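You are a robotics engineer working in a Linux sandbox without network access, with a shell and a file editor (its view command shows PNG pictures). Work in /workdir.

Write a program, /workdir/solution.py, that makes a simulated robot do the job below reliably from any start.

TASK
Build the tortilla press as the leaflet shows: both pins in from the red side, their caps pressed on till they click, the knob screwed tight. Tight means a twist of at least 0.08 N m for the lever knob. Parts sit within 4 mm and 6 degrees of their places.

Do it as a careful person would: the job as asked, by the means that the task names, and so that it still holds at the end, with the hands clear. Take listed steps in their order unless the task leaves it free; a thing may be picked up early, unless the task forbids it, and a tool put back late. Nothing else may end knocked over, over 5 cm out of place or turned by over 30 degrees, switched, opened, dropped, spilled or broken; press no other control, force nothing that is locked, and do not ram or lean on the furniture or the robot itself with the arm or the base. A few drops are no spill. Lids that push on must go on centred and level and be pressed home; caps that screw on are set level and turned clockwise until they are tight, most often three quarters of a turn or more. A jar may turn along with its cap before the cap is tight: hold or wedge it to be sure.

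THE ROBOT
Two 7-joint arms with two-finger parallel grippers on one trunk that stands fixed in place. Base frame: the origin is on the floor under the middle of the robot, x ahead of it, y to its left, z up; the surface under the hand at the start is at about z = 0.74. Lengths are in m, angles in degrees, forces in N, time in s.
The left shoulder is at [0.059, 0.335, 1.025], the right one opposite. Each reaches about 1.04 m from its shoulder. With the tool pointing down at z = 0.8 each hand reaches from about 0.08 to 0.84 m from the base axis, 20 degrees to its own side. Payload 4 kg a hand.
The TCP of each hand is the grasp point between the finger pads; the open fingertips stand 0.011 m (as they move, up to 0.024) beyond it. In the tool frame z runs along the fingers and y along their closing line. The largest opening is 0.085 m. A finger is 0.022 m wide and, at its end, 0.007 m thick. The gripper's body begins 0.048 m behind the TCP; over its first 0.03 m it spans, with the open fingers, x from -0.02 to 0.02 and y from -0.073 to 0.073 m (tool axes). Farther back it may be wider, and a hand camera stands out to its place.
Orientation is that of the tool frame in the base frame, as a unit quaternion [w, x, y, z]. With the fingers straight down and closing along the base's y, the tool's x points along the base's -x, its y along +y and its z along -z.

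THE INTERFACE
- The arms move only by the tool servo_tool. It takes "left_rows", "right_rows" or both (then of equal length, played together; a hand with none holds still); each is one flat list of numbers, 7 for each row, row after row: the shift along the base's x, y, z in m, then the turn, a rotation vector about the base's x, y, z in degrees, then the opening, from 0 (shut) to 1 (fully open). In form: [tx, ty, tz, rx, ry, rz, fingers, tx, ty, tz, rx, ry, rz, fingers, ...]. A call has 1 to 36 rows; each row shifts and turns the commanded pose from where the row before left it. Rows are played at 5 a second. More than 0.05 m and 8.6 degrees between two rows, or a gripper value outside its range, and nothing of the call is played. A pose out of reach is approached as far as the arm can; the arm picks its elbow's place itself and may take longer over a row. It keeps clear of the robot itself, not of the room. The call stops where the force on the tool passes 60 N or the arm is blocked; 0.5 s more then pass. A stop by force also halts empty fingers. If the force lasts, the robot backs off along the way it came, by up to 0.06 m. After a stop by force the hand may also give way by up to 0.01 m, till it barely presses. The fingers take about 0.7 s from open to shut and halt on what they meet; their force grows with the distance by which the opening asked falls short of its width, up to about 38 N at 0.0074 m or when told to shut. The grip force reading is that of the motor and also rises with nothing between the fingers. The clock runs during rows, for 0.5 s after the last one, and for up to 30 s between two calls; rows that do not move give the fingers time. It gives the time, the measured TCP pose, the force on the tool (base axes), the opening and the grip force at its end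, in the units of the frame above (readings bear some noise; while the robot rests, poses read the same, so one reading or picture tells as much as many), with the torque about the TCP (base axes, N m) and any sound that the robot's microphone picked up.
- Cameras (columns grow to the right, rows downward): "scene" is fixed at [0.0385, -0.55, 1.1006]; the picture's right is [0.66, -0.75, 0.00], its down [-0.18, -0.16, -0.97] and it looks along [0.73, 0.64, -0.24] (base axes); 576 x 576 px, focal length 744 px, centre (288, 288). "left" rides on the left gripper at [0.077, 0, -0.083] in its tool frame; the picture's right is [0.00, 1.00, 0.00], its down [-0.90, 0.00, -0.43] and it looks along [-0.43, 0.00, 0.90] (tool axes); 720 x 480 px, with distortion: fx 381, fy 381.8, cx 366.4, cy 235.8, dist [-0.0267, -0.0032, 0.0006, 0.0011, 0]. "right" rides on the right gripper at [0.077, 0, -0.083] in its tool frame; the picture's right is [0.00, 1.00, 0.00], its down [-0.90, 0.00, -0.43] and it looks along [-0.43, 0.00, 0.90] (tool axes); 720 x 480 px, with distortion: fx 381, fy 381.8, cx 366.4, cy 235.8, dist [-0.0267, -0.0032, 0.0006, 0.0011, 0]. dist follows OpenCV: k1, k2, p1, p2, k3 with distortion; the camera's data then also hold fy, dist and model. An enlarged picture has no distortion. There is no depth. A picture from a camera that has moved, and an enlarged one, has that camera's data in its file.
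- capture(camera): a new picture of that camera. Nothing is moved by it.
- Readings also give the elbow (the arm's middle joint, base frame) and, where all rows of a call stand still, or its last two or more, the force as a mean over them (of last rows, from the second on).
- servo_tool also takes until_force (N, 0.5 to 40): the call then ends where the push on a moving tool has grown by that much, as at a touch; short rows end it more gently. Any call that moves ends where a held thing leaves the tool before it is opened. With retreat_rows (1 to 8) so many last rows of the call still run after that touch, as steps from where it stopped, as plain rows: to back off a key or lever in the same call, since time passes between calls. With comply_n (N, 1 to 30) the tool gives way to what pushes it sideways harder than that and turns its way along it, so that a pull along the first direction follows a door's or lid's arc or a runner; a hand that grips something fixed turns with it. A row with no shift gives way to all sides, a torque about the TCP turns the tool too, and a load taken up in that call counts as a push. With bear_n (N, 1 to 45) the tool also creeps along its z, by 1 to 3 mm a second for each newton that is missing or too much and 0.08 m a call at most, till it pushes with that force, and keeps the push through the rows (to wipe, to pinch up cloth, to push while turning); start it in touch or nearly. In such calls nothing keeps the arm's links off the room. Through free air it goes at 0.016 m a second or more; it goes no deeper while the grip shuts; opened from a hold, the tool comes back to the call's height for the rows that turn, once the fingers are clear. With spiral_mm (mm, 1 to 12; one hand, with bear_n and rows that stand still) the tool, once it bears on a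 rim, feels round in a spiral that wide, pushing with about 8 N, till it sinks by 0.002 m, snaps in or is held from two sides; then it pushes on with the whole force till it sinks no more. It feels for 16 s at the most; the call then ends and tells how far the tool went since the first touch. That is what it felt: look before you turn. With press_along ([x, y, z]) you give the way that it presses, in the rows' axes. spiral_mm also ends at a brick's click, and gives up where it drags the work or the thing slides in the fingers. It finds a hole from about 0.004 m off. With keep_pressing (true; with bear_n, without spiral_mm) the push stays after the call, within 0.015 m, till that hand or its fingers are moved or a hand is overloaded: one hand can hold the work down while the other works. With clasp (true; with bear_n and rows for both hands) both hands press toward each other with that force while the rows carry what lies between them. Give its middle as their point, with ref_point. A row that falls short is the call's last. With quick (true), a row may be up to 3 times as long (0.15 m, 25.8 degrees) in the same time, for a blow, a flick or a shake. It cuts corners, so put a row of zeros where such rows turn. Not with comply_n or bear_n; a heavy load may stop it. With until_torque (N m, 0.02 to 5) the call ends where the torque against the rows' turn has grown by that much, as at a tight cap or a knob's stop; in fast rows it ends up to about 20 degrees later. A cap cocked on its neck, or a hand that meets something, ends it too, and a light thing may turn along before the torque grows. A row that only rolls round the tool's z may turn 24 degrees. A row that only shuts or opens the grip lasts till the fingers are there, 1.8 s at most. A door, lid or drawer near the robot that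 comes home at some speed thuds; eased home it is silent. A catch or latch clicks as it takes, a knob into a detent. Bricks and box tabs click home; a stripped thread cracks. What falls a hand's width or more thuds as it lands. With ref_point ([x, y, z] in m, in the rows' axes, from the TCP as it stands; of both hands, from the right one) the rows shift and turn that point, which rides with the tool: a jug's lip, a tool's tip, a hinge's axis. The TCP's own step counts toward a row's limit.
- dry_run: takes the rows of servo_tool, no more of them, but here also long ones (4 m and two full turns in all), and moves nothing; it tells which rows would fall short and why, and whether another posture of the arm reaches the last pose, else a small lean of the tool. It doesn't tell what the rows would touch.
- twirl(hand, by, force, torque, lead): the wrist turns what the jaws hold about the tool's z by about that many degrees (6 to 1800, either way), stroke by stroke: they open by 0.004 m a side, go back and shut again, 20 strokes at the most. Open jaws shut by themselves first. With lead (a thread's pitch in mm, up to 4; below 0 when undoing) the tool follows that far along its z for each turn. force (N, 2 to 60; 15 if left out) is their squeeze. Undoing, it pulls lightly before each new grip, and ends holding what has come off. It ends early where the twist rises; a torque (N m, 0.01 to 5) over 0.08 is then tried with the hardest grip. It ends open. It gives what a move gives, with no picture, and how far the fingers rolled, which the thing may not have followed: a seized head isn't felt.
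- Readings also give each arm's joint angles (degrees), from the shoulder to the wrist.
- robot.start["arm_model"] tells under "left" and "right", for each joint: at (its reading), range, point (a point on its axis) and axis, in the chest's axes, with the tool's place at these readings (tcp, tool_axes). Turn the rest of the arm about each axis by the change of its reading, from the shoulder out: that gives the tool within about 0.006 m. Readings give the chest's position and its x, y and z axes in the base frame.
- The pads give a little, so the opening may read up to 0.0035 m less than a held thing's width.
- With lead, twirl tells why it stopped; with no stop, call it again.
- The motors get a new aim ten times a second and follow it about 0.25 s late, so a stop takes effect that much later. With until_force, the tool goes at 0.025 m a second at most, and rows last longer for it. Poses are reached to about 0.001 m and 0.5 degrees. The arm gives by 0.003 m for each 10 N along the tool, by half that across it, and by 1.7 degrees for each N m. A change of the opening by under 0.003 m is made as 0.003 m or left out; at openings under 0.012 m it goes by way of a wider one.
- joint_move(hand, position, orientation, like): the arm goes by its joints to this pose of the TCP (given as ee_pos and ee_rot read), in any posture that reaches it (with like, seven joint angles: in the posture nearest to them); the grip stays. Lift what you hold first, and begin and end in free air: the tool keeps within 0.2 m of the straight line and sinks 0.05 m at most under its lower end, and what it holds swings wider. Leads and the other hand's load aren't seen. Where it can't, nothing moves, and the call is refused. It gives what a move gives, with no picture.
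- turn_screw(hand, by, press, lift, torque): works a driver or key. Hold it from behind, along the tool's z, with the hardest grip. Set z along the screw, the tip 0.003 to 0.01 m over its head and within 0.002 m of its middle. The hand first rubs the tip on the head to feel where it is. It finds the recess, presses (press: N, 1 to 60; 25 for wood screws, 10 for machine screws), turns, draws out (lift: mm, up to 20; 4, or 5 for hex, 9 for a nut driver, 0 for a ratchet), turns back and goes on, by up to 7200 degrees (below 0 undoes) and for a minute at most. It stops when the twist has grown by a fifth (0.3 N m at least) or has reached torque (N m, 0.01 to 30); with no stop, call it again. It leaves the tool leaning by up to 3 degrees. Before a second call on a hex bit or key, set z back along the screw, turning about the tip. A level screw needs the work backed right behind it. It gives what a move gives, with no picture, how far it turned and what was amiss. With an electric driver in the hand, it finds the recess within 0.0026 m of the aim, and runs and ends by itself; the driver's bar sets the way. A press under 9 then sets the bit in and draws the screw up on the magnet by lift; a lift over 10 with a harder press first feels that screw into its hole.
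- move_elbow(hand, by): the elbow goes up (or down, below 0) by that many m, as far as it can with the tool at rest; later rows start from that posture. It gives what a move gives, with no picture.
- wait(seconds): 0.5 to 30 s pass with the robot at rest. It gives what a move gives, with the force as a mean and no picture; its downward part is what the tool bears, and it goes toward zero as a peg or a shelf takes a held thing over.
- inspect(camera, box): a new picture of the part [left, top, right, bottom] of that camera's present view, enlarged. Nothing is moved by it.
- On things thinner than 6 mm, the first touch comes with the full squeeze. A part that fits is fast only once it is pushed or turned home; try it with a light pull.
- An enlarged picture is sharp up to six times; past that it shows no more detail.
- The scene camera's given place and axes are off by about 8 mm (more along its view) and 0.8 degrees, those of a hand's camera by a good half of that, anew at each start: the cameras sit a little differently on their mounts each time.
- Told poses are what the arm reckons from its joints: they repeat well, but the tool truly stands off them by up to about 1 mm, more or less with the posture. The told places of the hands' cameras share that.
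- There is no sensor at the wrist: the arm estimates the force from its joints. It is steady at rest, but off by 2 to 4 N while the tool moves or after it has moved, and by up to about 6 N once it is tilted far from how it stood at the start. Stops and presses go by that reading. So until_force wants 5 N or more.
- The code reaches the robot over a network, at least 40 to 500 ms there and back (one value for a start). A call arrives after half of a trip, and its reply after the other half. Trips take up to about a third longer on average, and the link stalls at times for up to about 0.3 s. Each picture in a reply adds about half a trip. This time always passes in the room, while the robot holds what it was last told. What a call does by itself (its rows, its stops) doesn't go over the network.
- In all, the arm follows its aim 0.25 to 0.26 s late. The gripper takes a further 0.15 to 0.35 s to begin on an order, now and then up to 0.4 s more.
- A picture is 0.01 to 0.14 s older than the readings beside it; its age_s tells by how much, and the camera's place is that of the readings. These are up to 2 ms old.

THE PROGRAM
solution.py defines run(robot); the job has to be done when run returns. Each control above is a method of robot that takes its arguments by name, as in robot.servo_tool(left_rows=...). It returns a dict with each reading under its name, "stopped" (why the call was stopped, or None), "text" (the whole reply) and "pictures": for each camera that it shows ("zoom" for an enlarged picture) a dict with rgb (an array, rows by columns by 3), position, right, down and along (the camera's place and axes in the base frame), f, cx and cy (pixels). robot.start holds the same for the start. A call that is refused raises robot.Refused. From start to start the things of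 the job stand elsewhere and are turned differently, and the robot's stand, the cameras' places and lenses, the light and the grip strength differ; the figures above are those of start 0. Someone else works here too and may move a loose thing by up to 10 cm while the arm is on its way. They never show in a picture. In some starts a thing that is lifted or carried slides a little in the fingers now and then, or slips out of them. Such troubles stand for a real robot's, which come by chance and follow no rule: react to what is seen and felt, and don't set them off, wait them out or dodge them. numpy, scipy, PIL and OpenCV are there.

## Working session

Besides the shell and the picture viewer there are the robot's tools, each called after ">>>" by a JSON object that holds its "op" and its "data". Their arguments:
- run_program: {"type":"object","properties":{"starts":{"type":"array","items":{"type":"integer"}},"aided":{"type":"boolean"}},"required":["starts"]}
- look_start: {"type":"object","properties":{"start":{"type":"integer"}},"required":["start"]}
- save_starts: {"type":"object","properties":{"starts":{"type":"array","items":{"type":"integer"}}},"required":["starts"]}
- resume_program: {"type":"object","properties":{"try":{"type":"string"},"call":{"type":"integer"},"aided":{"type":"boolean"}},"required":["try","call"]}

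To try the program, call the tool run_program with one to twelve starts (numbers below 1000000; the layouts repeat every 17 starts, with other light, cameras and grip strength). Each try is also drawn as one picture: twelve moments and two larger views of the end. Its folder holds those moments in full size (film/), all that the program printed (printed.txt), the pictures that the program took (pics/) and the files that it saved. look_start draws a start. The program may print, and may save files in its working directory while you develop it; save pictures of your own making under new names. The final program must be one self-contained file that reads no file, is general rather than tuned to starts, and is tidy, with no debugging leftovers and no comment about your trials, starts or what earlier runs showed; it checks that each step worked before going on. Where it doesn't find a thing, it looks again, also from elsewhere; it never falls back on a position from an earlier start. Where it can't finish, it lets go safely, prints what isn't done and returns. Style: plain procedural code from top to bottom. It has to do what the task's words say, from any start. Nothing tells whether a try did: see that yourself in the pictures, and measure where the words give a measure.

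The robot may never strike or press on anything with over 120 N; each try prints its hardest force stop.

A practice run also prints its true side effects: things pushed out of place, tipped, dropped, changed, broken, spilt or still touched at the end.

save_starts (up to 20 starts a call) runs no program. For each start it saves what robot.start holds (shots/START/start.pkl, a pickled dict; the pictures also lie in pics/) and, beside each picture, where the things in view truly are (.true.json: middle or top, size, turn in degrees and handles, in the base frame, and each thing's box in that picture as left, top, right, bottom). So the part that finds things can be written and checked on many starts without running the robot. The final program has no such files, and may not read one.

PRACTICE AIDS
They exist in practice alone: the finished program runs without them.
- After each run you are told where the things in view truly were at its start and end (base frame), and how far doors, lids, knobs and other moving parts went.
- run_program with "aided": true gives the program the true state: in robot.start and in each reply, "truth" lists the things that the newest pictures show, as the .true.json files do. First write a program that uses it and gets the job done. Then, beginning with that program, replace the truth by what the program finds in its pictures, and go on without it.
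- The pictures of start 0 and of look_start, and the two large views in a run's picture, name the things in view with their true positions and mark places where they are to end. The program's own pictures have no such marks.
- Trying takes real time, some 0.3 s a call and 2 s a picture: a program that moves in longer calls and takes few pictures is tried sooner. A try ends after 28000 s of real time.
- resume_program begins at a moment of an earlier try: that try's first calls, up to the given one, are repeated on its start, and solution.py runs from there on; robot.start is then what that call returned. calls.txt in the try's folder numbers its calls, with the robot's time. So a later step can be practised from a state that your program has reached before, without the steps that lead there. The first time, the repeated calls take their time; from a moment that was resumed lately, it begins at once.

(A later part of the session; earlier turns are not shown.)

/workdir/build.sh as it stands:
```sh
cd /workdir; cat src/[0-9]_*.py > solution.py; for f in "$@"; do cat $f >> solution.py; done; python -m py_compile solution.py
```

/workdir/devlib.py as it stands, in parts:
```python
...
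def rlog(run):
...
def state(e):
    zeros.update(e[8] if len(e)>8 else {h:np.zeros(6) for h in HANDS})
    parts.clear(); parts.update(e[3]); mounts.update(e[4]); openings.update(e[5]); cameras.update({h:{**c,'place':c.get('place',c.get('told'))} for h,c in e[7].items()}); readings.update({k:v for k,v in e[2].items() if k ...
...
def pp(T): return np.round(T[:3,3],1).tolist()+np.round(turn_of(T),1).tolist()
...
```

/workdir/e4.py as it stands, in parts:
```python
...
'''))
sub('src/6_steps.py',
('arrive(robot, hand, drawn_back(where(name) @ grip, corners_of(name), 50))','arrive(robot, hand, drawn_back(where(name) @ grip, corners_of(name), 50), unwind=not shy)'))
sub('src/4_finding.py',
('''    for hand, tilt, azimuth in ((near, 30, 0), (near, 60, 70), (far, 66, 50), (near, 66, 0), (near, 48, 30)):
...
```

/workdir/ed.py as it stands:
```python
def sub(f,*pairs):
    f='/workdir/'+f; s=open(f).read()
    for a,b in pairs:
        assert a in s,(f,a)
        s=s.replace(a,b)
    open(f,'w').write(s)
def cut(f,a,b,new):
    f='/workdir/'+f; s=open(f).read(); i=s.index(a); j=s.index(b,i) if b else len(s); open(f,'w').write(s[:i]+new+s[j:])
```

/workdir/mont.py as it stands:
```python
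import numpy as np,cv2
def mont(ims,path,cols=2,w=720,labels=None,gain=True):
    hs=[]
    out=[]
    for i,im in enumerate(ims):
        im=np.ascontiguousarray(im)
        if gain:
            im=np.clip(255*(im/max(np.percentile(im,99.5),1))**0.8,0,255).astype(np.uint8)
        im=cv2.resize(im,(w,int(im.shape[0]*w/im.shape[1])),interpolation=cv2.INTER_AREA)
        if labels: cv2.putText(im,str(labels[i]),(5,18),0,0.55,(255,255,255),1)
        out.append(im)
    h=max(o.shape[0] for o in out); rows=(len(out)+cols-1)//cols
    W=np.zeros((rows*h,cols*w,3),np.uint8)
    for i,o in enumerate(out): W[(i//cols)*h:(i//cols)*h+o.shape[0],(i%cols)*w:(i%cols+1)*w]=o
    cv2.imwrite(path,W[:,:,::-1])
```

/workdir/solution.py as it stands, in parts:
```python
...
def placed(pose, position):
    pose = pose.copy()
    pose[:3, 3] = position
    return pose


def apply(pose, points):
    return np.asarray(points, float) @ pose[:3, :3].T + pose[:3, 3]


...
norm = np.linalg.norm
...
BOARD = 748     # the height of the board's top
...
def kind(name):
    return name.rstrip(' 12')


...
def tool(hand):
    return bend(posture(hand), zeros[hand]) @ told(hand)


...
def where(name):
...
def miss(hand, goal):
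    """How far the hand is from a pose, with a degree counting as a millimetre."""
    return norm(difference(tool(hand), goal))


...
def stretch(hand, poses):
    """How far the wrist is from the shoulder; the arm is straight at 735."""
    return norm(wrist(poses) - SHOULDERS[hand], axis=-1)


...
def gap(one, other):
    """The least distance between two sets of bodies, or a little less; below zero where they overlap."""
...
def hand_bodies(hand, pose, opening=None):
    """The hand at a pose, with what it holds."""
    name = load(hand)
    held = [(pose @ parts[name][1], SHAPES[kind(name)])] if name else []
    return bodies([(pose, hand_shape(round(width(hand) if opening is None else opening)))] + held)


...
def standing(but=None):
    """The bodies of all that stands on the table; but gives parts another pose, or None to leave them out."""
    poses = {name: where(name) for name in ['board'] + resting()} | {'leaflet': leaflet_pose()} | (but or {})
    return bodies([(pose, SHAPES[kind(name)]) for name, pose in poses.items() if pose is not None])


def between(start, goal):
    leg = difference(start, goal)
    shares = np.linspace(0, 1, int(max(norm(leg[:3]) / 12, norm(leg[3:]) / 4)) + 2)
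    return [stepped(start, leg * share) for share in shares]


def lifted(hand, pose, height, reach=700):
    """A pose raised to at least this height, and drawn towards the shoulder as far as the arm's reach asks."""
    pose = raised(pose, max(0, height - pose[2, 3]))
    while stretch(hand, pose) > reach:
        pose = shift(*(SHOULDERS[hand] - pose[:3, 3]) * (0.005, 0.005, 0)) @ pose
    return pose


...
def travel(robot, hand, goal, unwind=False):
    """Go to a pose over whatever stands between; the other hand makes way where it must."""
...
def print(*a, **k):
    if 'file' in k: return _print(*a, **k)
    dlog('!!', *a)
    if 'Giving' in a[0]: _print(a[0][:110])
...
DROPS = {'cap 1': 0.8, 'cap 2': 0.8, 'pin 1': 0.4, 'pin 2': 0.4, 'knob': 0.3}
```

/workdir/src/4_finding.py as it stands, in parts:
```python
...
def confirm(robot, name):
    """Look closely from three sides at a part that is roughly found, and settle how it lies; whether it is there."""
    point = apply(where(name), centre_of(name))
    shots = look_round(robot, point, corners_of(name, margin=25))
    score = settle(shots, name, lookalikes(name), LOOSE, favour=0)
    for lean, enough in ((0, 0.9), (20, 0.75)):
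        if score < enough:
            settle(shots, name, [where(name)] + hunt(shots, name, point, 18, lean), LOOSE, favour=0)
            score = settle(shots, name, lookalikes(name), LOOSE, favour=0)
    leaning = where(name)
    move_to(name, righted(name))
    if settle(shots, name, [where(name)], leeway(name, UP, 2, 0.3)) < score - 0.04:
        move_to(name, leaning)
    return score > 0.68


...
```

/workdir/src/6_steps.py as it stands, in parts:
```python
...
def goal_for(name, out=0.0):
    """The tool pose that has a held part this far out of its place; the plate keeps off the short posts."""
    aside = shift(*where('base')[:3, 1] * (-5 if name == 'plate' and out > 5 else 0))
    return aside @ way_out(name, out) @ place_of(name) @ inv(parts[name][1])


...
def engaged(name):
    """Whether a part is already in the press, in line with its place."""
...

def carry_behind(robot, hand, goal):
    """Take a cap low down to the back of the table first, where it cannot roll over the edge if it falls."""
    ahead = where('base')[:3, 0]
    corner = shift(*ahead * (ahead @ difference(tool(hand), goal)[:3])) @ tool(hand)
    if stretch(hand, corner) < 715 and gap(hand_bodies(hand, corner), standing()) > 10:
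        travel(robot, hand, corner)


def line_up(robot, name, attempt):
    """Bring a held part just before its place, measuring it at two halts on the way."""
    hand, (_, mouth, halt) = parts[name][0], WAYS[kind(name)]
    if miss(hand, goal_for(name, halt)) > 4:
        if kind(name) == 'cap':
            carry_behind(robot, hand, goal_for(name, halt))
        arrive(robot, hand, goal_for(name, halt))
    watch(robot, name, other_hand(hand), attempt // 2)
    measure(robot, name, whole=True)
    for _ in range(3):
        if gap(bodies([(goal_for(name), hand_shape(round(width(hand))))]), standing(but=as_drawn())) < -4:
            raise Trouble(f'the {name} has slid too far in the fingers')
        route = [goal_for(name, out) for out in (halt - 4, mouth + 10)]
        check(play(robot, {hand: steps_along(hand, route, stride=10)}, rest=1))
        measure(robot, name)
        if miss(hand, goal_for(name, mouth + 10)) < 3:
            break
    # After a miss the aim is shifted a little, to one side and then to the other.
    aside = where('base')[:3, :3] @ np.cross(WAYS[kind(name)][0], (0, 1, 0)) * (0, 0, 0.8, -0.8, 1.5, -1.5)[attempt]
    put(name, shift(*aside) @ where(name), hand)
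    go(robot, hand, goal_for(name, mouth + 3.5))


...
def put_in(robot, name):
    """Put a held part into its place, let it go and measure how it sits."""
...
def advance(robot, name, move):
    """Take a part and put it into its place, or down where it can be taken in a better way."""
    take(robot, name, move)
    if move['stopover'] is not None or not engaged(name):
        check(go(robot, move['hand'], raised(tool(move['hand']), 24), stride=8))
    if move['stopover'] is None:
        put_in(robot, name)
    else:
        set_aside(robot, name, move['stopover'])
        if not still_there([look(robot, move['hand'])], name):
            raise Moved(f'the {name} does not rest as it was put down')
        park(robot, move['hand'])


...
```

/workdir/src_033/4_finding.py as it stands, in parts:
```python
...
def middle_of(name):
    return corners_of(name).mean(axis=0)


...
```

```bash
cd /workdir && cat > e5.py <<'E'
from ed import *
cut('src/6_steps.py','def carry_behind(','def line_up(','''def carry_inwards(robot, hand):
    """Take a cap from the holder's rim low over its flat stand first, away from the table's edges."""
    over = placed(tool(hand), apply(where('holder'), (100, 10, tool(hand)[2, 3] - BOARD)))
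    if miss(hand, over) < 230 and stretch(hand, over) < 715 and gap(hand_bodies(hand, over), standing()) > 10:
        travel(robot, hand, over)


''')
sub('src/6_steps.py',('''        if kind(name) == 'cap':
            carry_behind(robot, hand, goal_for(name, halt))
''',''),
('''    if move['stopover'] is None:
        put_in(robot, name)
''','''    if move['stopover'] is None:
        if kind(name) == 'cap' and parts_root == 'holder':
            carry_inwards(robot, move['hand'])
        put_in(robot, name)
'''))
sub('src/6_steps.py',("if kind(name) == 'cap' and parts_root == 'holder':","if kind(name) == 'cap' and not engaged(name):"))
sub('src/4_finding.py',('''    return score > 0.68
''','''    twins = [other for other in parts if other != name and kind(other) == kind(name)]
    return score > 0.68 and all(norm(middle_of(name) - middle_of(twin)) > 6 for twin in twins)
'''))
E
python e5.py && sh build.sh && grep -n "carry_inwards" -A6 solution.py | head -40 && awk 'length>120' solution.py && python - <<'E'
import ast,re
src=open('/workdir/solution.py').read(); t=ast.parse(src)
names=[n.name for n in t.body if isinstance(n,(ast.FunctionDef,ast.ClassDef))]+[x.id for n in t.body if isinstance(n,ast.Assign) for y in n.targets for x in ast.walk(y) if isinstance(x,ast.Name)]
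print([n for n in names if len(re.findall(r'\b'+n+r'\b',src))<2], len(src.split('\n')))
E
cat > t_ci.py <<'E'
from devlib import *
L=rlog('042_start63')
for name in ('cap 1','cap 2'):
    i=next(i for i,e in enumerate(L) if e[3].get(name,(0,))[0]=='right'); state(L[i]); hand='right'
    over = placed(tool(hand), apply(where('holder'), (100, 10, tool(hand)[2, 3] - BOARD)))
    print(name,pp(tool(hand)),pp(over),miss(hand,over),stretch(hand,over),gap(hand_bodies(hand, over), standing()),engaged(name))
    for start,goal in ((tool(hand),over),(over,goal_for(name,28)),(tool(hand),goal_for(name,28))):
        things=standing()
        for height in max(start[2, 3], goal[2, 3]) + np.arange(0, 420, 10):
            route = [lifted(hand, pose, height, max(728, stretch(hand, pose))) for pose in (start, goal)] + [goal]
            if all(gap(hand_bodies(hand, pose), things) > 14 for pose in between(*route[:2])): break
        print('  height',height)
E
python t_ci.py
```

```text
1572:def carry_inwards(robot, hand):
1573-    """Take a cap from the holder's rim low over its flat stand first, away from the table's edges."""
1574-    over = placed(tool(hand), apply(where('holder'), (100, 10, tool(hand)[2, 3] - BOARD)))
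1575-    if miss(hand, over) < 230 and stretch(hand, over) < 715 and gap(hand_bodies(hand, over), standing()) > 10:
1576-        travel(robot, hand, over)
1577-
1578-
--
1743:            carry_inwards(robot, move['hand'])
1744-        put_in(robot, name)
1745-    else:
1746-        set_aside(robot, name, move['stopover'])
1747-        if not still_there([look(robot, move['hand'])], name):
1748-            raise Moved(f'the {name} does not rest as it was put down')
1749-        park(robot, move['hand'])
['run'] 1823
cap 1 [587.0, -240.2, 813.5, 177.3, -0.3, 31.1] [781.5, -169.2, 813.5, 177.3, -0.3, 31.1] 206.96582859250873 642.8361994480409 15.96670101462962 False
  height 823.4903473192755
  height 857.7179467433433
  height 897.7179467433433
cap 2 [649.6, -240.4, 812.5, 177.3, -0.1, 31.0] [780.3, -170.1, 812.4, 177.3, -0.1, 31.0] 148.36319057024357 641.9291477554432 14.921433363387564 False
  height 812.4602967784894
  height 875.3536167491935
  height 885.3536167491935
```

```bash
cd /workdir && sh build.sh && cp solution.py final_043.py && cp -r src src_043 && grep -c "dlog\|DROPS\|open(" solution.py
```

```text
0
```

>>> {"op": "run_program", "data": {"starts": [79,80,81,82,83,84,85,86,87,88,89,90]}}

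```text
start 79: the program ran to its end; ended at 1097 s after 500 calls; force stops 0; side effects: none; picture: runs/043_start79/film.png
truly, at the start (base frame, m): press base middle [0.71, 0.07, 0.761], turned -90.0 degrees; short press post middle [0.78, -0.13, 0.785], turned -90.0 degrees; short press post middle [0.725, -0.13, 0.785], turned -90.0 degrees; tall press post middle [0.78, -0.21, 0.8], turned -90.0 degrees; tall press post middle [0.725, -0.21, 0.8], turned -90.0 degrees; press plate middle [0.725, 0.326, 0.772], turned -90.0 degrees; press lever middle [0.59, 0.282, 0.766], turned -90.0 degrees; hinge pin middle [0.61, -0.121, 0.77], turned -90.0 degrees; hinge pin middle [0.61, -0.176, 0.77], turned -90.0 degrees; pin cap middle [0.649, -0.241, 0.768], turned -90.0 degrees; pin cap middle [0.584, -0.241, 0.768], turned -90.0 degrees; lever knob middle [0.58, -0.045, 0.766], turned -90.0 degrees; press kit board middle [0.68, 0.07, 0.744], turned -90.0 degrees; parts holder middle [0.68, -0.18, 0.76], turned -90.0 degrees
truly, at the end (base frame, m): press base middle [0.71, 0.07, 0.761], turned -90.0 degrees; short press post middle [0.731, 0.168, 0.789], turned -90.0 degrees; short press post middle [0.689, 0.168, 0.789], turned -90.0 degrees; tall press post middle [0.731, -0.028, 0.804], turned -90.0 degrees; tall press post middle [0.689, -0.028, 0.804], turned -90.0 degrees; press plate middle [0.709, 0.092, 0.798], turned -90.0 degrees; press lever middle [0.711, 0.086, 0.84], turned -90.0 degrees; hinge pin middle [0.709, 0.168, 0.807], turned -90.0 degrees; hinge pin middle [0.709, -0.028, 0.833], turned -90.0 degrees; pin cap middle [0.749, -0.028, 0.833], turned -90.0 degrees; pin cap middle [0.749, 0.168, 0.807], turned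 -90.0 degrees; lever knob middle [0.712, 0.201, 0.864], turned -78.0 degrees
Starting afresh, as the plate is not where it was.

start 80: the program ran to its end; ended at 1117 s after 516 calls; force stops 0; side effects: none; picture: runs/043_start80/film.png
truly, at the start (base frame, m): press base middle [0.71, 0.07, 0.761], turned -90.0 degrees; short press post middle [0.78, -0.13, 0.785], turned -90.0 degrees; short press post middle [0.725, -0.13, 0.785], turned -90.0 degrees; tall press post middle [0.78, -0.21, 0.8], turned -90.0 degrees; tall press post middle [0.725, -0.21, 0.8], turned -90.0 degrees; press plate middle [0.725, 0.326, 0.772], turned -90.0 degrees; press lever middle [0.59, 0.282, 0.766], turned -90.0 degrees; hinge pin middle [0.61, -0.121, 0.77], turned -90.0 degrees; hinge pin middle [0.61, -0.176, 0.77], turned -90.0 degrees; pin cap middle [0.649, -0.241, 0.768], turned -90.0 degrees; pin cap middle [0.584, -0.241, 0.768], turned -90.0 degrees; lever knob middle [0.58, -0.045, 0.766], turned -90.0 degrees; parts holder middle [0.68, -0.18, 0.76], turned -90.0 degrees; press kit board middle [0.68, 0.07, 0.744], turned -90.0 degrees
truly, at the end (base frame, m): press base middle [0.71, 0.07, 0.761], turned -90.0 degrees; short press post middle [0.731, 0.168, 0.789], turned -90.0 degrees; short press post middle [0.689, 0.168, 0.789], turned -90.0 degrees; tall press post middle [0.732, -0.028, 0.804], turned -90.0 degrees; tall press post middle [0.689, -0.028, 0.804], turned -90.0 degrees; press plate middle [0.711, 0.092, 0.798], turned -90.0 degrees; press lever middle [0.712, 0.087, 0.84], turned -90.0 degrees; hinge pin middle [0.709, 0.169, 0.807], turned -90.0 degrees; hinge pin middle [0.71, -0.028, 0.833], turned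 -90.0 degrees; pin cap middle [0.75, -0.028, 0.834], turned -90.0 degrees; pin cap middle [0.749, 0.169, 0.807], turned -90.0 degrees; lever knob middle [0.712, 0.201, 0.864], turned -80.0 degrees

start 81: the program ran to its end; ended at 1022 s after 493 calls; force stops 0; side effects: none; picture: runs/043_start81/film.png
truly, at the start (base frame, m): press base middle [0.71, 0.07, 0.761], turned -90.0 degrees; short press post middle [0.78, -0.13, 0.785], turned -90.0 degrees; short press post middle [0.725, -0.13, 0.785], turned -90.0 degrees; tall press post middle [0.78, -0.21, 0.8], turned -90.0 degrees; tall press post middle [0.725, -0.21, 0.8], turned -90.0 degrees; press plate middle [0.725, 0.326, 0.772], turned -90.0 degrees; press lever middle [0.59, 0.282, 0.766], turned -90.0 degrees; hinge pin middle [0.61, -0.121, 0.77], turned -90.0 degrees; hinge pin middle [0.61, -0.176, 0.77], turned -90.0 degrees; pin cap middle [0.649, -0.241, 0.768], turned -90.0 degrees; pin cap middle [0.584, -0.241, 0.768], turned -90.0 degrees; lever knob middle [0.58, -0.045, 0.766], turned -90.0 degrees; parts holder middle [0.68, -0.18, 0.76], turned -90.0 degrees; press kit board middle [0.68, 0.07, 0.744], turned -90.0 degrees
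truly, at the end (base frame, m): press base middle [0.71, 0.07, 0.761], turned -90.0 degrees; short press post middle [0.731, 0.168, 0.789], turned -90.0 degrees; short press post middle [0.689, 0.168, 0.789], turned -90.0 degrees; tall press post middle [0.731, -0.028, 0.804], turned -90.0 degrees; tall press post middle [0.689, -0.028, 0.804], turned -90.0 degrees; press plate middle [0.711, 0.091, 0.798], turned -90.0 degrees; press lever middle [0.712, 0.087, 0.84], turned -90.0 degrees; hinge pin middle [0.709, 0.168, 0.807], turned -90.0 degrees; hinge pin middle [0.711, -0.028, 0.833], turned -90.0 degrees; pin cap middle [0.751, -0.028, 0.833], turned -90.0 degrees; pin cap middle [0.749, 0.167, 0.807], turned -91.0 degrees; lever knob middle [0.712, 0.202, 0.864], turned -93.0 degrees

start 82: the program ran to its end; ended at 1231 s after 429 calls; force stops 0; side effects: none; picture: runs/043_start82/film.png
truly, at the start (base frame, m): press base middle [0.71, 0.07, 0.761], turned -90.0 degrees; short press post middle [0.78, -0.13, 0.785], turned -90.0 degrees; short press post middle [0.725, -0.13, 0.785], turned -90.0 degrees; tall press post middle [0.78, -0.21, 0.8], turned -90.0 degrees; tall press post middle [0.725, -0.21, 0.8], turned -90.0 degrees; press plate middle [0.725, 0.326, 0.772], turned -90.0 degrees; press lever middle [0.59, 0.282, 0.766], turned -90.0 degrees; hinge pin middle [0.61, -0.121, 0.77], turned -90.0 degrees; hinge pin middle [0.61, -0.176, 0.77], turned -90.0 degrees; pin cap middle [0.649, -0.241, 0.768], turned -90.0 degrees; pin cap middle [0.584, -0.241, 0.768], turned -90.0 degrees; lever knob middle [0.58, -0.045, 0.766], turned -90.0 degrees; parts holder middle [0.68, -0.18, 0.76], turned -90.0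 degrees; press kit board middle [0.68, 0.07, 0.744], turned -90.0 degrees
truly, at the end (base frame, m): press base middle [0.71, 0.07, 0.761], turned -90.0 degrees; short press post middle [0.731, 0.168, 0.789], turned -90.0 degrees; short press post middle [0.689, 0.168, 0.789], turned -90.0 degrees; tall press post middle [0.731, -0.028, 0.804], turned -89.0 degrees; tall press post middle [0.689, -0.028, 0.804], turned -90.0 degrees; press plate middle [0.71, 0.091, 0.798], turned -90.0 degrees; press lever middle [0.59, 0.282, 0.766], turned -90.0 degrees; hinge pin middle [0.617, -0.064, 0.755], turned 76.0 degrees; hinge pin middle [0.61, -0.176, 0.77], turned -90.0 degrees; pin cap middle [0.649, -0.241, 0.768], turned -90.0 degrees; pin cap middle [0.584, -0.241, 0.768], turned -90.0 degrees; lever knob middle [0.584, -0.032, 0.767], turned -84.0 degrees
Starting afresh, as the pin 1 slipped out of the right hand.
Trying again, as the pin 1 is not found again.
Giving up, as the pin 1 is not found again. Not done: pin 1, cap 1, lever, pin 2, cap 2, knob.

start 83: the program ran to its end; ended at 1240 s after 559 calls; force stops 0; side effects: none; picture: runs/043_start83/film.png
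truly, at the start (base frame, m): press base middle [0.71, 0.07, 0.761], turned -90.0 degrees; short press post middle [0.78, -0.13, 0.785], turned -90.0 degrees; short press post middle [0.725, -0.13, 0.785], turned -90.0 degrees; tall press post middle [0.78, -0.21, 0.8], turned -90.0 degrees; tall press post middle [0.725, -0.21, 0.8], turned -90.0 degrees; press plate middle [0.725, 0.326, 0.772], turned -90.0 degrees; press lever middle [0.59, 0.282, 0.766], turned -90.0 degrees; hinge pin middle [0.61, -0.121, 0.77], turned -90.0 degrees; hinge pin middle [0.61, -0.176, 0.77], turned -90.0 degrees; pin cap middle [0.649, -0.241, 0.768], turned -90.0 degrees; pin cap middle [0.584, -0.241, 0.768], turned -90.0 degrees; lever knob middle [0.58, -0.045, 0.766], turned -90.0 degrees; parts holder middle [0.68, -0.18, 0.76], turned -90.0 degrees; press kit board middle [0.68, 0.07, 0.744], turned -90.0 degrees
truly, at the end (base frame, m): press base middle [0.71, 0.07, 0.761], turned -90.0 degrees; short press post middle [0.731, 0.168, 0.789], turned -91.0 degrees; short press post middle [0.689, 0.168, 0.789], turned -90.0 degrees; tall press post middle [0.731, -0.028, 0.804], turned -90.0 degrees; tall press post middle [0.689, -0.028, 0.804], turned -90.0 degrees; press plate middle [0.71, 0.091, 0.798], turned -90.0 degrees; press lever middle [0.712, 0.086, 0.84], turned -90.0 degrees; hinge pin middle [0.709, 0.167, 0.807], turned -90.0 degrees; hinge pin middle [0.71, -0.028, 0.833], turned -90.0 degrees; pin cap middle [0.75, -0.028, 0.833], turned -90.0 degrees; pin cap middle [0.749, 0.167, 0.807], turned -90.0 degrees; lever knob middle [0.712, 0.201, 0.864], turned -91.0 degrees
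Starting afresh, as the short post 1 slipped out of the right hand.
Starting afresh, as the plate slipped out of the left hand.

start 84: the program ran to its end; ended at 1074 s after 458 calls; force stops 0; side effects: none; picture: runs/043_start84/film.png
truly, at the start (base frame, m): press base middle [0.719, 0.059, 0.761], turned -92.0 degrees; short press post middle [0.783, -0.143, 0.785], turned -92.0 degrees; short press post middle [0.728, -0.141, 0.785], turned -92.0 degrees; tall press post middle [0.78, -0.223, 0.8], turned -92.0 degrees; tall press post middle [0.725, -0.221, 0.8], turned -92.0 degrees; press plate middle [0.741, 0.315, 0.772], turned -92.0 degrees; press lever middle [0.605, 0.274, 0.766], turned -92.0 degrees; hinge pin middle [0.613, -0.129, 0.77], turned -92.0 degrees; hinge pin middle [0.612, -0.184, 0.77], turned -92.0 degrees; pin cap middle [0.648, -0.25, 0.768], turned -92.0 degrees; pin cap middle [0.583, -0.248, 0.768], turned -92.0 degrees; lever knob middle [0.585, -0.052, 0.766], turned -92.0 degrees; parts holder middle [0.681, -0.19, 0.76], turned -92.0 degrees
truly, at the end (base frame, m): press base middle [0.719, 0.059, 0.761], turned -92.0 degrees; short press post middle [0.742, 0.156, 0.789], turned -92.0 degrees; short press post middle [0.7, 0.158, 0.789], turned -92.0 degrees; tall press post middle [0.737, -0.04, 0.804], turned -92.0 degrees; tall press post middle [0.695, -0.038, 0.804], turned -92.0 degrees; press plate middle [0.719, 0.081, 0.798], turned -92.0 degrees; press lever middle [0.72, 0.076, 0.84], turned -91.0 degrees; hinge pin middle [0.721, 0.157, 0.807], turned -92.0 degrees; hinge pin middle [0.716, -0.039, 0.833], turned -92.0 degrees; pin cap middle [0.756, -0.04, 0.834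], turned -92.0 degrees; pin cap middle [0.761, 0.156, 0.807], turned -92.0 degrees; lever knob middle [0.723, 0.19, 0.864], turned -82.0 degrees

start 85: the program ran to its end; ended at 966 s after 475 calls; force stops 0; side effects: none; picture: runs/043_start85/film.png
truly, at the start (base frame, m): press base middle [0.712, 0.07, 0.761], turned -89.0 degrees; short press post middle [0.785, -0.129, 0.785], turned -89.0 degrees; short press post middle [0.73, -0.13, 0.785], turned -89.0 degrees; tall press post middle [0.786, -0.209, 0.8], turned -89.0 degrees; tall press post middle [0.731, -0.21, 0.8], turned -89.0 degrees; press plate middle [0.724, 0.327, 0.772], turned -89.0 degrees; press lever middle [0.59, 0.28, 0.766], turned -89.0 degrees; hinge pin middle [0.615, -0.122, 0.77], turned -89.0 degrees; hinge pin middle [0.616, -0.177, 0.77], turned -89.0 degrees; pin cap middle [0.656, -0.242, 0.768], turned -89.0 degrees; pin cap middle [0.591, -0.242, 0.768], turned -89.0 degrees; lever knob middle [0.584, -0.047, 0.766], turned -89.0 degrees; press kit board middle [0.682, 0.07, 0.744], turned -89.0 degrees; parts holder middle [0.686, -0.18, 0.76], turned -89.0 degrees
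truly, at the end (base frame, m): press base middle [0.713, 0.07, 0.761], turned -89.0 degrees; short press post middle [0.732, 0.168, 0.789], turned -89.0 degrees; short press post middle [0.69, 0.167, 0.789], turned -89.0 degrees; tall press post middle [0.735, -0.028, 0.804], turned -90.0 degrees; tall press post middle [0.693, -0.029, 0.804], turned -89.0 degrees; press plate middle [0.713, 0.091, 0.798], turned -89.0 degrees; press lever middle [0.714, 0.087, 0.84], turned -90.0 degrees; hinge pin middle [0.711, 0.168, 0.807], turned -89.0 degrees; hinge pin middle [0.714, -0.028, 0.833], turned -89.0 degrees; pin cap middle [0.754, -0.027, 0.833], turned -89.0 degrees; pin cap middle [0.751, 0.169, 0.807], turned -89.0 degrees; lever knob middle [0.713, 0.201, 0.864], turned -89.0 degrees

start 86: the program ran to its end; ended at 1123 s after 537 calls; force stops 0; side effects: none; picture: runs/043_start86/film.png
truly, at the start (base frame, m): press base middle [0.71, 0.07, 0.761], turned -90.0 degrees; short press post middle [0.78, -0.13, 0.785], turned -90.0 degrees; short press post middle [0.725, -0.13, 0.785], turned -90.0 degrees; tall press post middle [0.78, -0.21, 0.8], turned -90.0 degrees; tall press post middle [0.725, -0.21, 0.8], turned -90.0 degrees; press plate middle [0.725, 0.326, 0.772], turned -90.0 degrees; press lever middle [0.59, 0.282, 0.766], turned -90.0 degrees; hinge pin middle [0.61, -0.121, 0.77], turned -90.0 degrees; hinge pin middle [0.61, -0.176, 0.77], turned -90.0 degrees; pin cap middle [0.649, -0.241, 0.768], turned -90.0 degrees; pin cap middle [0.584, -0.241, 0.768], turned -90.0 degrees; lever knob middle [0.58, -0.045, 0.766], turned -90.0 degrees; press kit board middle [0.68, 0.07, 0.744], turned -90.0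 degrees; parts holder middle [0.68, -0.18, 0.76], turned -90.0 degrees
truly, at the end (base frame, m): press base middle [0.71, 0.07, 0.761], turned -90.0 degrees; short press post middle [0.731, 0.168, 0.789], turned -91.0 degrees; short press post middle [0.689, 0.168, 0.789], turned -91.0 degrees; tall press post middle [0.731, -0.028, 0.804], turned -91.0 degrees; tall press post middle [0.689, -0.028, 0.804], turned -91.0 degrees; press plate middle [0.71, 0.091, 0.798], turned -90.0 degrees; press lever middle [0.71, 0.087, 0.84], turned -90.0 degrees; hinge pin middle [0.71, 0.168, 0.807], turned -91.0 degrees; hinge pin middle [0.71, -0.028, 0.833], turned -90.0 degrees; pin cap middle [0.75, -0.028, 0.833], turned -90.0 degrees; pin cap middle [0.75, 0.167, 0.807], turned -91.0 degrees; lever knob middle [0.71, 0.201, 0.864], turned -93.0 degrees
Starting afresh, as the tall post 1 slipped out of the right hand.

start 87: the program ran to its end; ended at 1060 s after 513 calls; force stops 0; side effects: none; picture: runs/043_start87/film.png
truly, at the start (base frame, m): press base middle [0.71, 0.07, 0.761], turned -90.0 degrees; short press post middle [0.78, -0.13, 0.785], turned -90.0 degrees; short press post middle [0.725, -0.13, 0.785], turned -90.0 degrees; tall press post middle [0.78, -0.21, 0.8], turned -90.0 degrees; tall press post middle [0.725, -0.21, 0.8], turned -90.0 degrees; press plate middle [0.725, 0.326, 0.772], turned -90.0 degrees; press lever middle [0.59, 0.282, 0.766], turned -90.0 degrees; hinge pin middle [0.61, -0.121, 0.77], turned -90.0 degrees; hinge pin middle [0.61, -0.176, 0.77], turned -90.0 degrees; pin cap middle [0.649, -0.241, 0.768], turned -90.0 degrees; pin cap middle [0.584, -0.241, 0.768], turned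 -90.0 degrees; lever knob middle [0.58, -0.045, 0.766], turned -90.0 degrees; press kit board middle [0.68, 0.07, 0.744], turned -90.0 degrees; parts holder middle [0.68, -0.18, 0.76], turned -90.0 degrees
truly, at the end (base frame, m): press base middle [0.71, 0.07, 0.761], turned -90.0 degrees; short press post middle [0.731, 0.168, 0.789], turned -90.0 degrees; short press post middle [0.689, 0.168, 0.789], turned -90.0 degrees; tall press post middle [0.731, -0.028, 0.804], turned -90.0 degrees; tall press post middle [0.689, -0.028, 0.804], turned -90.0 degrees; press plate middle [0.71, 0.091, 0.798], turned -90.0 degrees; press lever middle [0.711, 0.087, 0.84], turned -91.0 degrees; hinge pin middle [0.709, 0.168, 0.807], turned -90.0 degrees; hinge pin middle [0.709, -0.028, 0.833], turned -90.0 degrees; pin cap middle [0.749, -0.028, 0.833], turned -90.0 degrees; pin cap middle [0.749, 0.168, 0.807], turned -90.0 degrees; lever knob middle [0.712, 0.201, 0.864], turned -91.0 degrees

start 88: the program ran to its end; ended at 579 s after 314 calls; force stops 0; side effects: none; picture: runs/043_start88/film.png
truly, at the start (base frame, m): press base middle [0.708, 0.062, 0.761], turned -90.0 degrees; short press post middle [0.779, -0.138, 0.785], turned -90.0 degrees; short press post middle [0.724, -0.138, 0.785], turned -90.0 degrees; tall press post middle [0.779, -0.218, 0.8], turned -90.0 degrees; tall press post middle [0.724, -0.218, 0.8], turned -90.0 degrees; press plate middle [0.723, 0.318, 0.772], turned -90.0 degrees; press lever middle [0.588, 0.273, 0.766], turned -90.0 degrees; hinge pin middle [0.609, -0.129, 0.77], turned -90.0 degrees; hinge pin middle [0.609, -0.184, 0.77], turned -90.0 degrees; pin cap middle [0.648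, -0.249, 0.768], turned -90.0 degrees; pin cap middle [0.583, -0.249, 0.768], turned -90.0 degrees; lever knob middle [0.578, -0.054, 0.766], turned -90.0 degrees; parts holder middle [0.679, -0.188, 0.76], turned -90.0 degrees; press kit board middle [0.678, 0.062, 0.744], turned -90.0 degrees
truly, at the end (base frame, m): press base middle [0.708, 0.062, 0.761], turned -90.0 degrees; short press post middle [0.729, 0.16, 0.789], turned -89.0 degrees; short press post middle [0.687, 0.16, 0.789], turned -90.0 degrees; tall press post middle [0.73, -0.036, 0.804], turned -89.0 degrees; tall press post middle [0.688, -0.036, 0.804], turned -89.0 degrees; press plate middle [0.709, 0.083, 0.798], turned -90.0 degrees; press lever middle [0.588, 0.273, 0.766], turned -90.0 degrees; hinge pin middle [0.707, 0.16, 0.807], turned -90.0 degrees; hinge pin middle [0.609, -0.185, 0.77], turned -90.0 degrees; pin cap middle [0.648, -0.25, 0.768], turned -90.0 degrees; pin cap middle [0.614, 0.141, 0.758], turned -152.0 degrees; lever knob middle [0.578, -0.053, 0.766], turned -90.0 degrees
Starting afresh, as the cap 1 slipped out of the right hand.
Starting afresh, as the cap 1 slipped out of the left hand.
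Giving up, as no grip is found for the cap 1. Not done: cap 1, lever, pin 2, cap 2, knob.

start 89: the program ran to its end; ended at 1199 s after 517 calls; force stops 0; side effects: none; picture: runs/043_start89/film.png
truly, at the start (base frame, m): press base middle [0.71, 0.07, 0.761], turned -90.0 degrees; short press post middle [0.78, -0.13, 0.785], turned -90.0 degrees; short press post middle [0.725, -0.13, 0.785], turned -90.0 degrees; tall press post middle [0.78, -0.21, 0.8], turned -90.0 degrees; tall press post middle [0.725, -0.21, 0.8], turned -90.0 degrees; press plate middle [0.725, 0.326, 0.772], turned -90.0 degrees; press lever middle [0.59, 0.282, 0.766], turned -90.0 degrees; hinge pin middle [0.61, -0.121, 0.77], turned -90.0 degrees; hinge pin middle [0.61, -0.176, 0.77], turned -90.0 degrees; pin cap middle [0.649, -0.241, 0.768], turned -90.0 degrees; pin cap middle [0.584, -0.241, 0.768], turned -90.0 degrees; lever knob middle [0.58, -0.045, 0.766], turned -90.0 degrees; parts holder middle [0.68, -0.18, 0.76], turned -90.0 degrees; press kit board middle [0.68, 0.07, 0.744], turned -90.0 degrees
truly, at the end (base frame, m): press base middle [0.71, 0.07, 0.761], turned -90.0 degrees; short press post middle [0.731, 0.168, 0.789], turned -90.0 degrees; short press post middle [0.689, 0.168, 0.789], turned -90.0 degrees; tall press post middle [0.731, -0.028, 0.804], turned -91.0 degrees; tall press post middle [0.689, -0.028, 0.804], turned -90.0 degrees; press plate middle [0.711, 0.091, 0.798], turned -90.0 degrees; press lever middle [0.71, 0.086, 0.84], turned -90.0 degrees; hinge pin middle [0.71, 0.168, 0.807], turned -90.0 degrees; hinge pin middle [0.709, -0.028, 0.833], turned -90.0 degrees; pin cap middle [0.749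, -0.028, 0.833], turned -90.0 degrees; pin cap middle [0.75, 0.168, 0.807], turned -90.0 degrees; lever knob middle [0.71, 0.201, 0.864], turned -91.0 degrees

start 90: the program ran to its end; ended at 1418 s after 632 calls; force stops 0; side effects: none; picture: runs/043_start90/film.png
truly, at the start (base frame, m): press base middle [0.712, 0.034, 0.761], turned -90.0 degrees; short press post middle [0.782, -0.166, 0.785], turned -90.0 degrees; short press post middle [0.727, -0.166, 0.785], turned -90.0 degrees; tall press post middle [0.782, -0.246, 0.8], turned -90.0 degrees; tall press post middle [0.727, -0.246, 0.8], turned -90.0 degrees; press plate middle [0.727, 0.291, 0.772], turned -90.0 degrees; press lever middle [0.592, 0.246, 0.766], turned -90.0 degrees; hinge pin middle [0.613, -0.157, 0.77], turned -90.0 degrees; hinge pin middle [0.613, -0.212, 0.77], turned -90.0 degrees; pin cap middle [0.651, -0.277, 0.768], turned -90.0 degrees; pin cap middle [0.586, -0.277, 0.768], turned -90.0 degrees; lever knob middle [0.582, -0.081, 0.766], turned -90.0 degrees; parts holder middle [0.682, -0.216, 0.76], turned -90.0 degrees; press kit board middle [0.682, 0.034, 0.744], turned -90.0 degrees
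truly, at the end (base frame, m): press base middle [0.712, 0.034, 0.761], turned -90.0 degrees; short press post middle [0.733, 0.133, 0.789], turned -90.0 degrees; short press post middle [0.691, 0.132, 0.789], turned -90.0 degrees; tall press post middle [0.733, -0.064, 0.804], turned -90.0 degrees; tall press post middle [0.691, -0.064, 0.804], turned -90.0 degrees; press plate middle [0.713, 0.056, 0.798], turned -90.0 degrees; press lever middle [0.713, 0.051, 0.84], turned -90.0 degrees; hinge pin middle [0.712, 0.133, 0.807], turned -90.0 degrees; hinge pin middle [0.713, -0.064, 0.833], turned -90.0 degrees; pin cap middle [0.753, -0.064, 0.833], turned -90.0 degrees; pin cap middle [0.752, 0.133, 0.807], turned -90.0 degrees; lever knob middle [0.712, 0.166, 0.864], turned -92.0 degrees
Starting afresh, as the lever slipped out of the left hand.
Starting afresh, as the knob is not where it was.
```

```bash
cd /workdir; ls runs/043_start82/pics | tr '\n' ' ' | tail -c 1800; echo; ls runs/043_start88/pics | tr '\n' ' ' | tail -c 900
```

```text
oom.json 144_zoom.png 145_zoom.json 145_zoom.png 150_zoom.json 150_zoom.png 151_zoom.json 151_zoom.png 156_left.json 156_left.png 160_left.json 160_left.png 169_right.json 169_right.png 170_left.json 170_left.png 171_right.json 171_right.png 174_left.json 174_left.png 175_right.json 175_right.png 181_left.json 181_left.png 182_right.json 182_right.png 185_left.json 185_left.png 186_right.json 186_right.png 191_right.json 191_right.png 194_right.json 194_right.png 205_right.json 205_right.png 210_right.json 210_right.png 218_left.json 218_left.png 224_zoom.json 224_zoom.png 228_zoom.json 228_zoom.png 236_zoom.json 236_zoom.png 242_right.json 242_right.png 247_right.json 247_right.png 254_left.json 254_left.png 259_left.json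 259_left.png 263_left.json 263_left.png 271_right.json 271_right.png 275_zoom.json 275_zoom.png 280_zoom.json 280_zoom.png 287_zoom.json 287_zoom.png 293_right.json 293_right.png 297_right.json 297_right.png 305_left.json 305_left.png 310_left.json 310_left.png 314_left.json 314_left.png 321_right.json 321_right.png 327_left.json 327_left.png 331_left.json 331_left.png 338_right.json 338_right.png 346_right.json 346_right.png 350_right.json 350_right.png 357_left.json 357_left.png 363_zoom.json 363_zoom.png 367_zoom.json 367_zoom.png 374_zoom.json 374_zoom.png 380_right.json 380_right.png 384_right.json 384_right.png 391_left.json 391_left.png 396_left.json 396_left.png 400_left.json 400_left.png 407_right.json 407_right.png 411_zoom.json 411_zoom.png 416_zoom.json 416_zoom.png 423_zoom.json 423_zoom.png 430_right.json 430_right.png 434_right.json 434_right.png 441_left.json 441_left.png 446_left.json 446_left.png 450_left.json 450_left.png 457_right.json 457_right.png 463_left.json 463_left.png 467_left.json 467_left.png 474_right.json 474_right.png 
m.json 190_zoom.png 193_right.json 193_right.png 202_left.json 202_left.png 203_zoom.json 203_zoom.png 204_zoom.json 204_zoom.png 206_zoom.json 206_zoom.png 207_zoom.json 207_zoom.png 210_zoom.json 210_zoom.png 212_zoom.json 212_zoom.png 214_zoom.json 214_zoom.png 216_zoom.json 216_zoom.png 219_zoom.json 219_zoom.png 220_zoom.json 220_zoom.png 225_zoom.json 225_zoom.png 228_right.json 228_right.png 242_right.json 242_right.png 247_right.json 247_right.png 254_left.json 254_left.png 260_zoom.json 260_zoom.png 265_zoom.json 265_zoom.png 272_zoom.json 272_zoom.png 277_zoom.json 277_zoom.png 280_right.json 280_right.png 291_right.json 291_right.png 296_right.json 296_right.png 304_zoom.json 304_zoom.png 307_left.json 307_left.png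 320_left.json 320_left.png 325_left.json 325_left.png 332_right.json 332_right.png 338_zoom.json 338_zoom.png 342_zoom.json 342_zoom.png 350_zoom.json 350_zoom.png 
```

View /workdir/runs/043_start82/film.png

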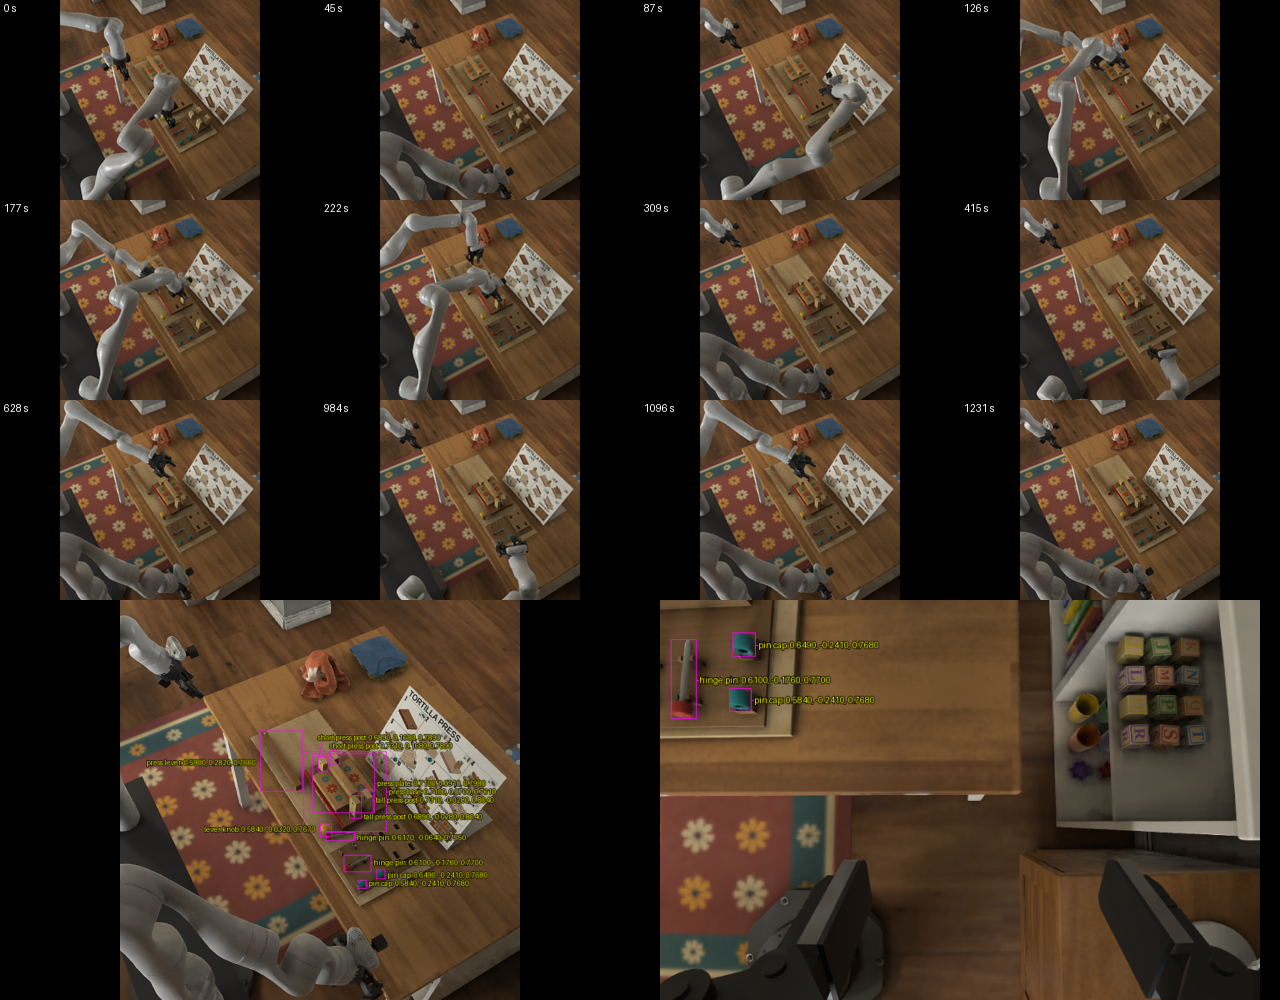

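View /workdir/runs/043_start88/film.png

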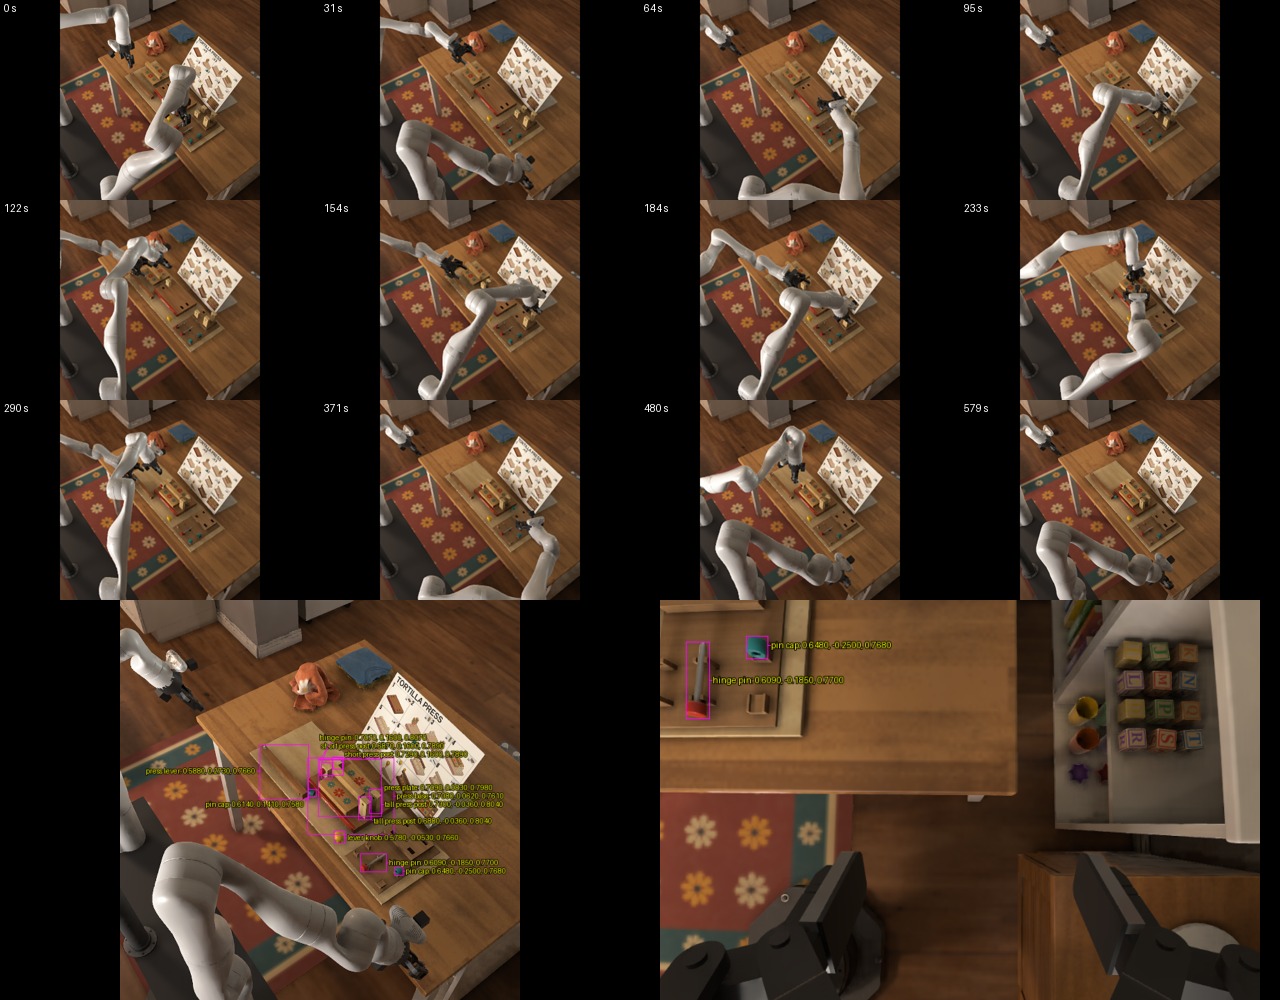

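```bash
cd /workdir && python - <<'E'
from mont import mont
import cv2
fs=['82/pics/205_right','82/pics/210_right','82/pics/218_left','82/pics/224_zoom','82/pics/228_zoom','82/pics/236_zoom','88/pics/320_left','88/pics/338_zoom']
mont([cv2.imread('runs/043_start'+f+'.png')[...,::-1].copy() for f in fs],'pics/m0.png',cols=2,w=640,labels=fs)
E
sed -n 165,200p runs/043_start82/calls.txt | tr '\n' ';'
```

```text
165 273.9 s capture;166 275.9 s servo_tool;167 277.3 s servo_tool;168 279.2 s servo_tool;169 280.2 s servo_tool;170 281.3 s servo_tool;171 283.1 s servo_tool;172 287.7 s joint_move;173 289.2 s servo_tool;174 291.2 s servo_tool;175 291.4 s capture;176 292.9 s servo_tool;177 300.2 s joint_move;178 302.8 s servo_tool;179 302.9 s capture;180 304.7 s servo_tool;181 308.6 s joint_move;182 310.1 s servo_tool;183 311.9 s servo_tool;184 316.3 s joint_move;185 318.2 s servo_tool;186 318.4 s capture;187 324.6 s servo_tool;188 329.1 s joint_move;189 330.5 s servo_tool;190 335.3 s servo_tool;191 335.5 s inspect;192 336.8 s servo_tool;193 344.3 s joint_move;194 346.0 s servo_tool;195 346.1 s inspect;196 347.7 s servo_tool;197 351.7 s joint_move;198 353.1 s servo_tool;199 354.4 s servo_tool;200 359.8 s joint_move;
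```

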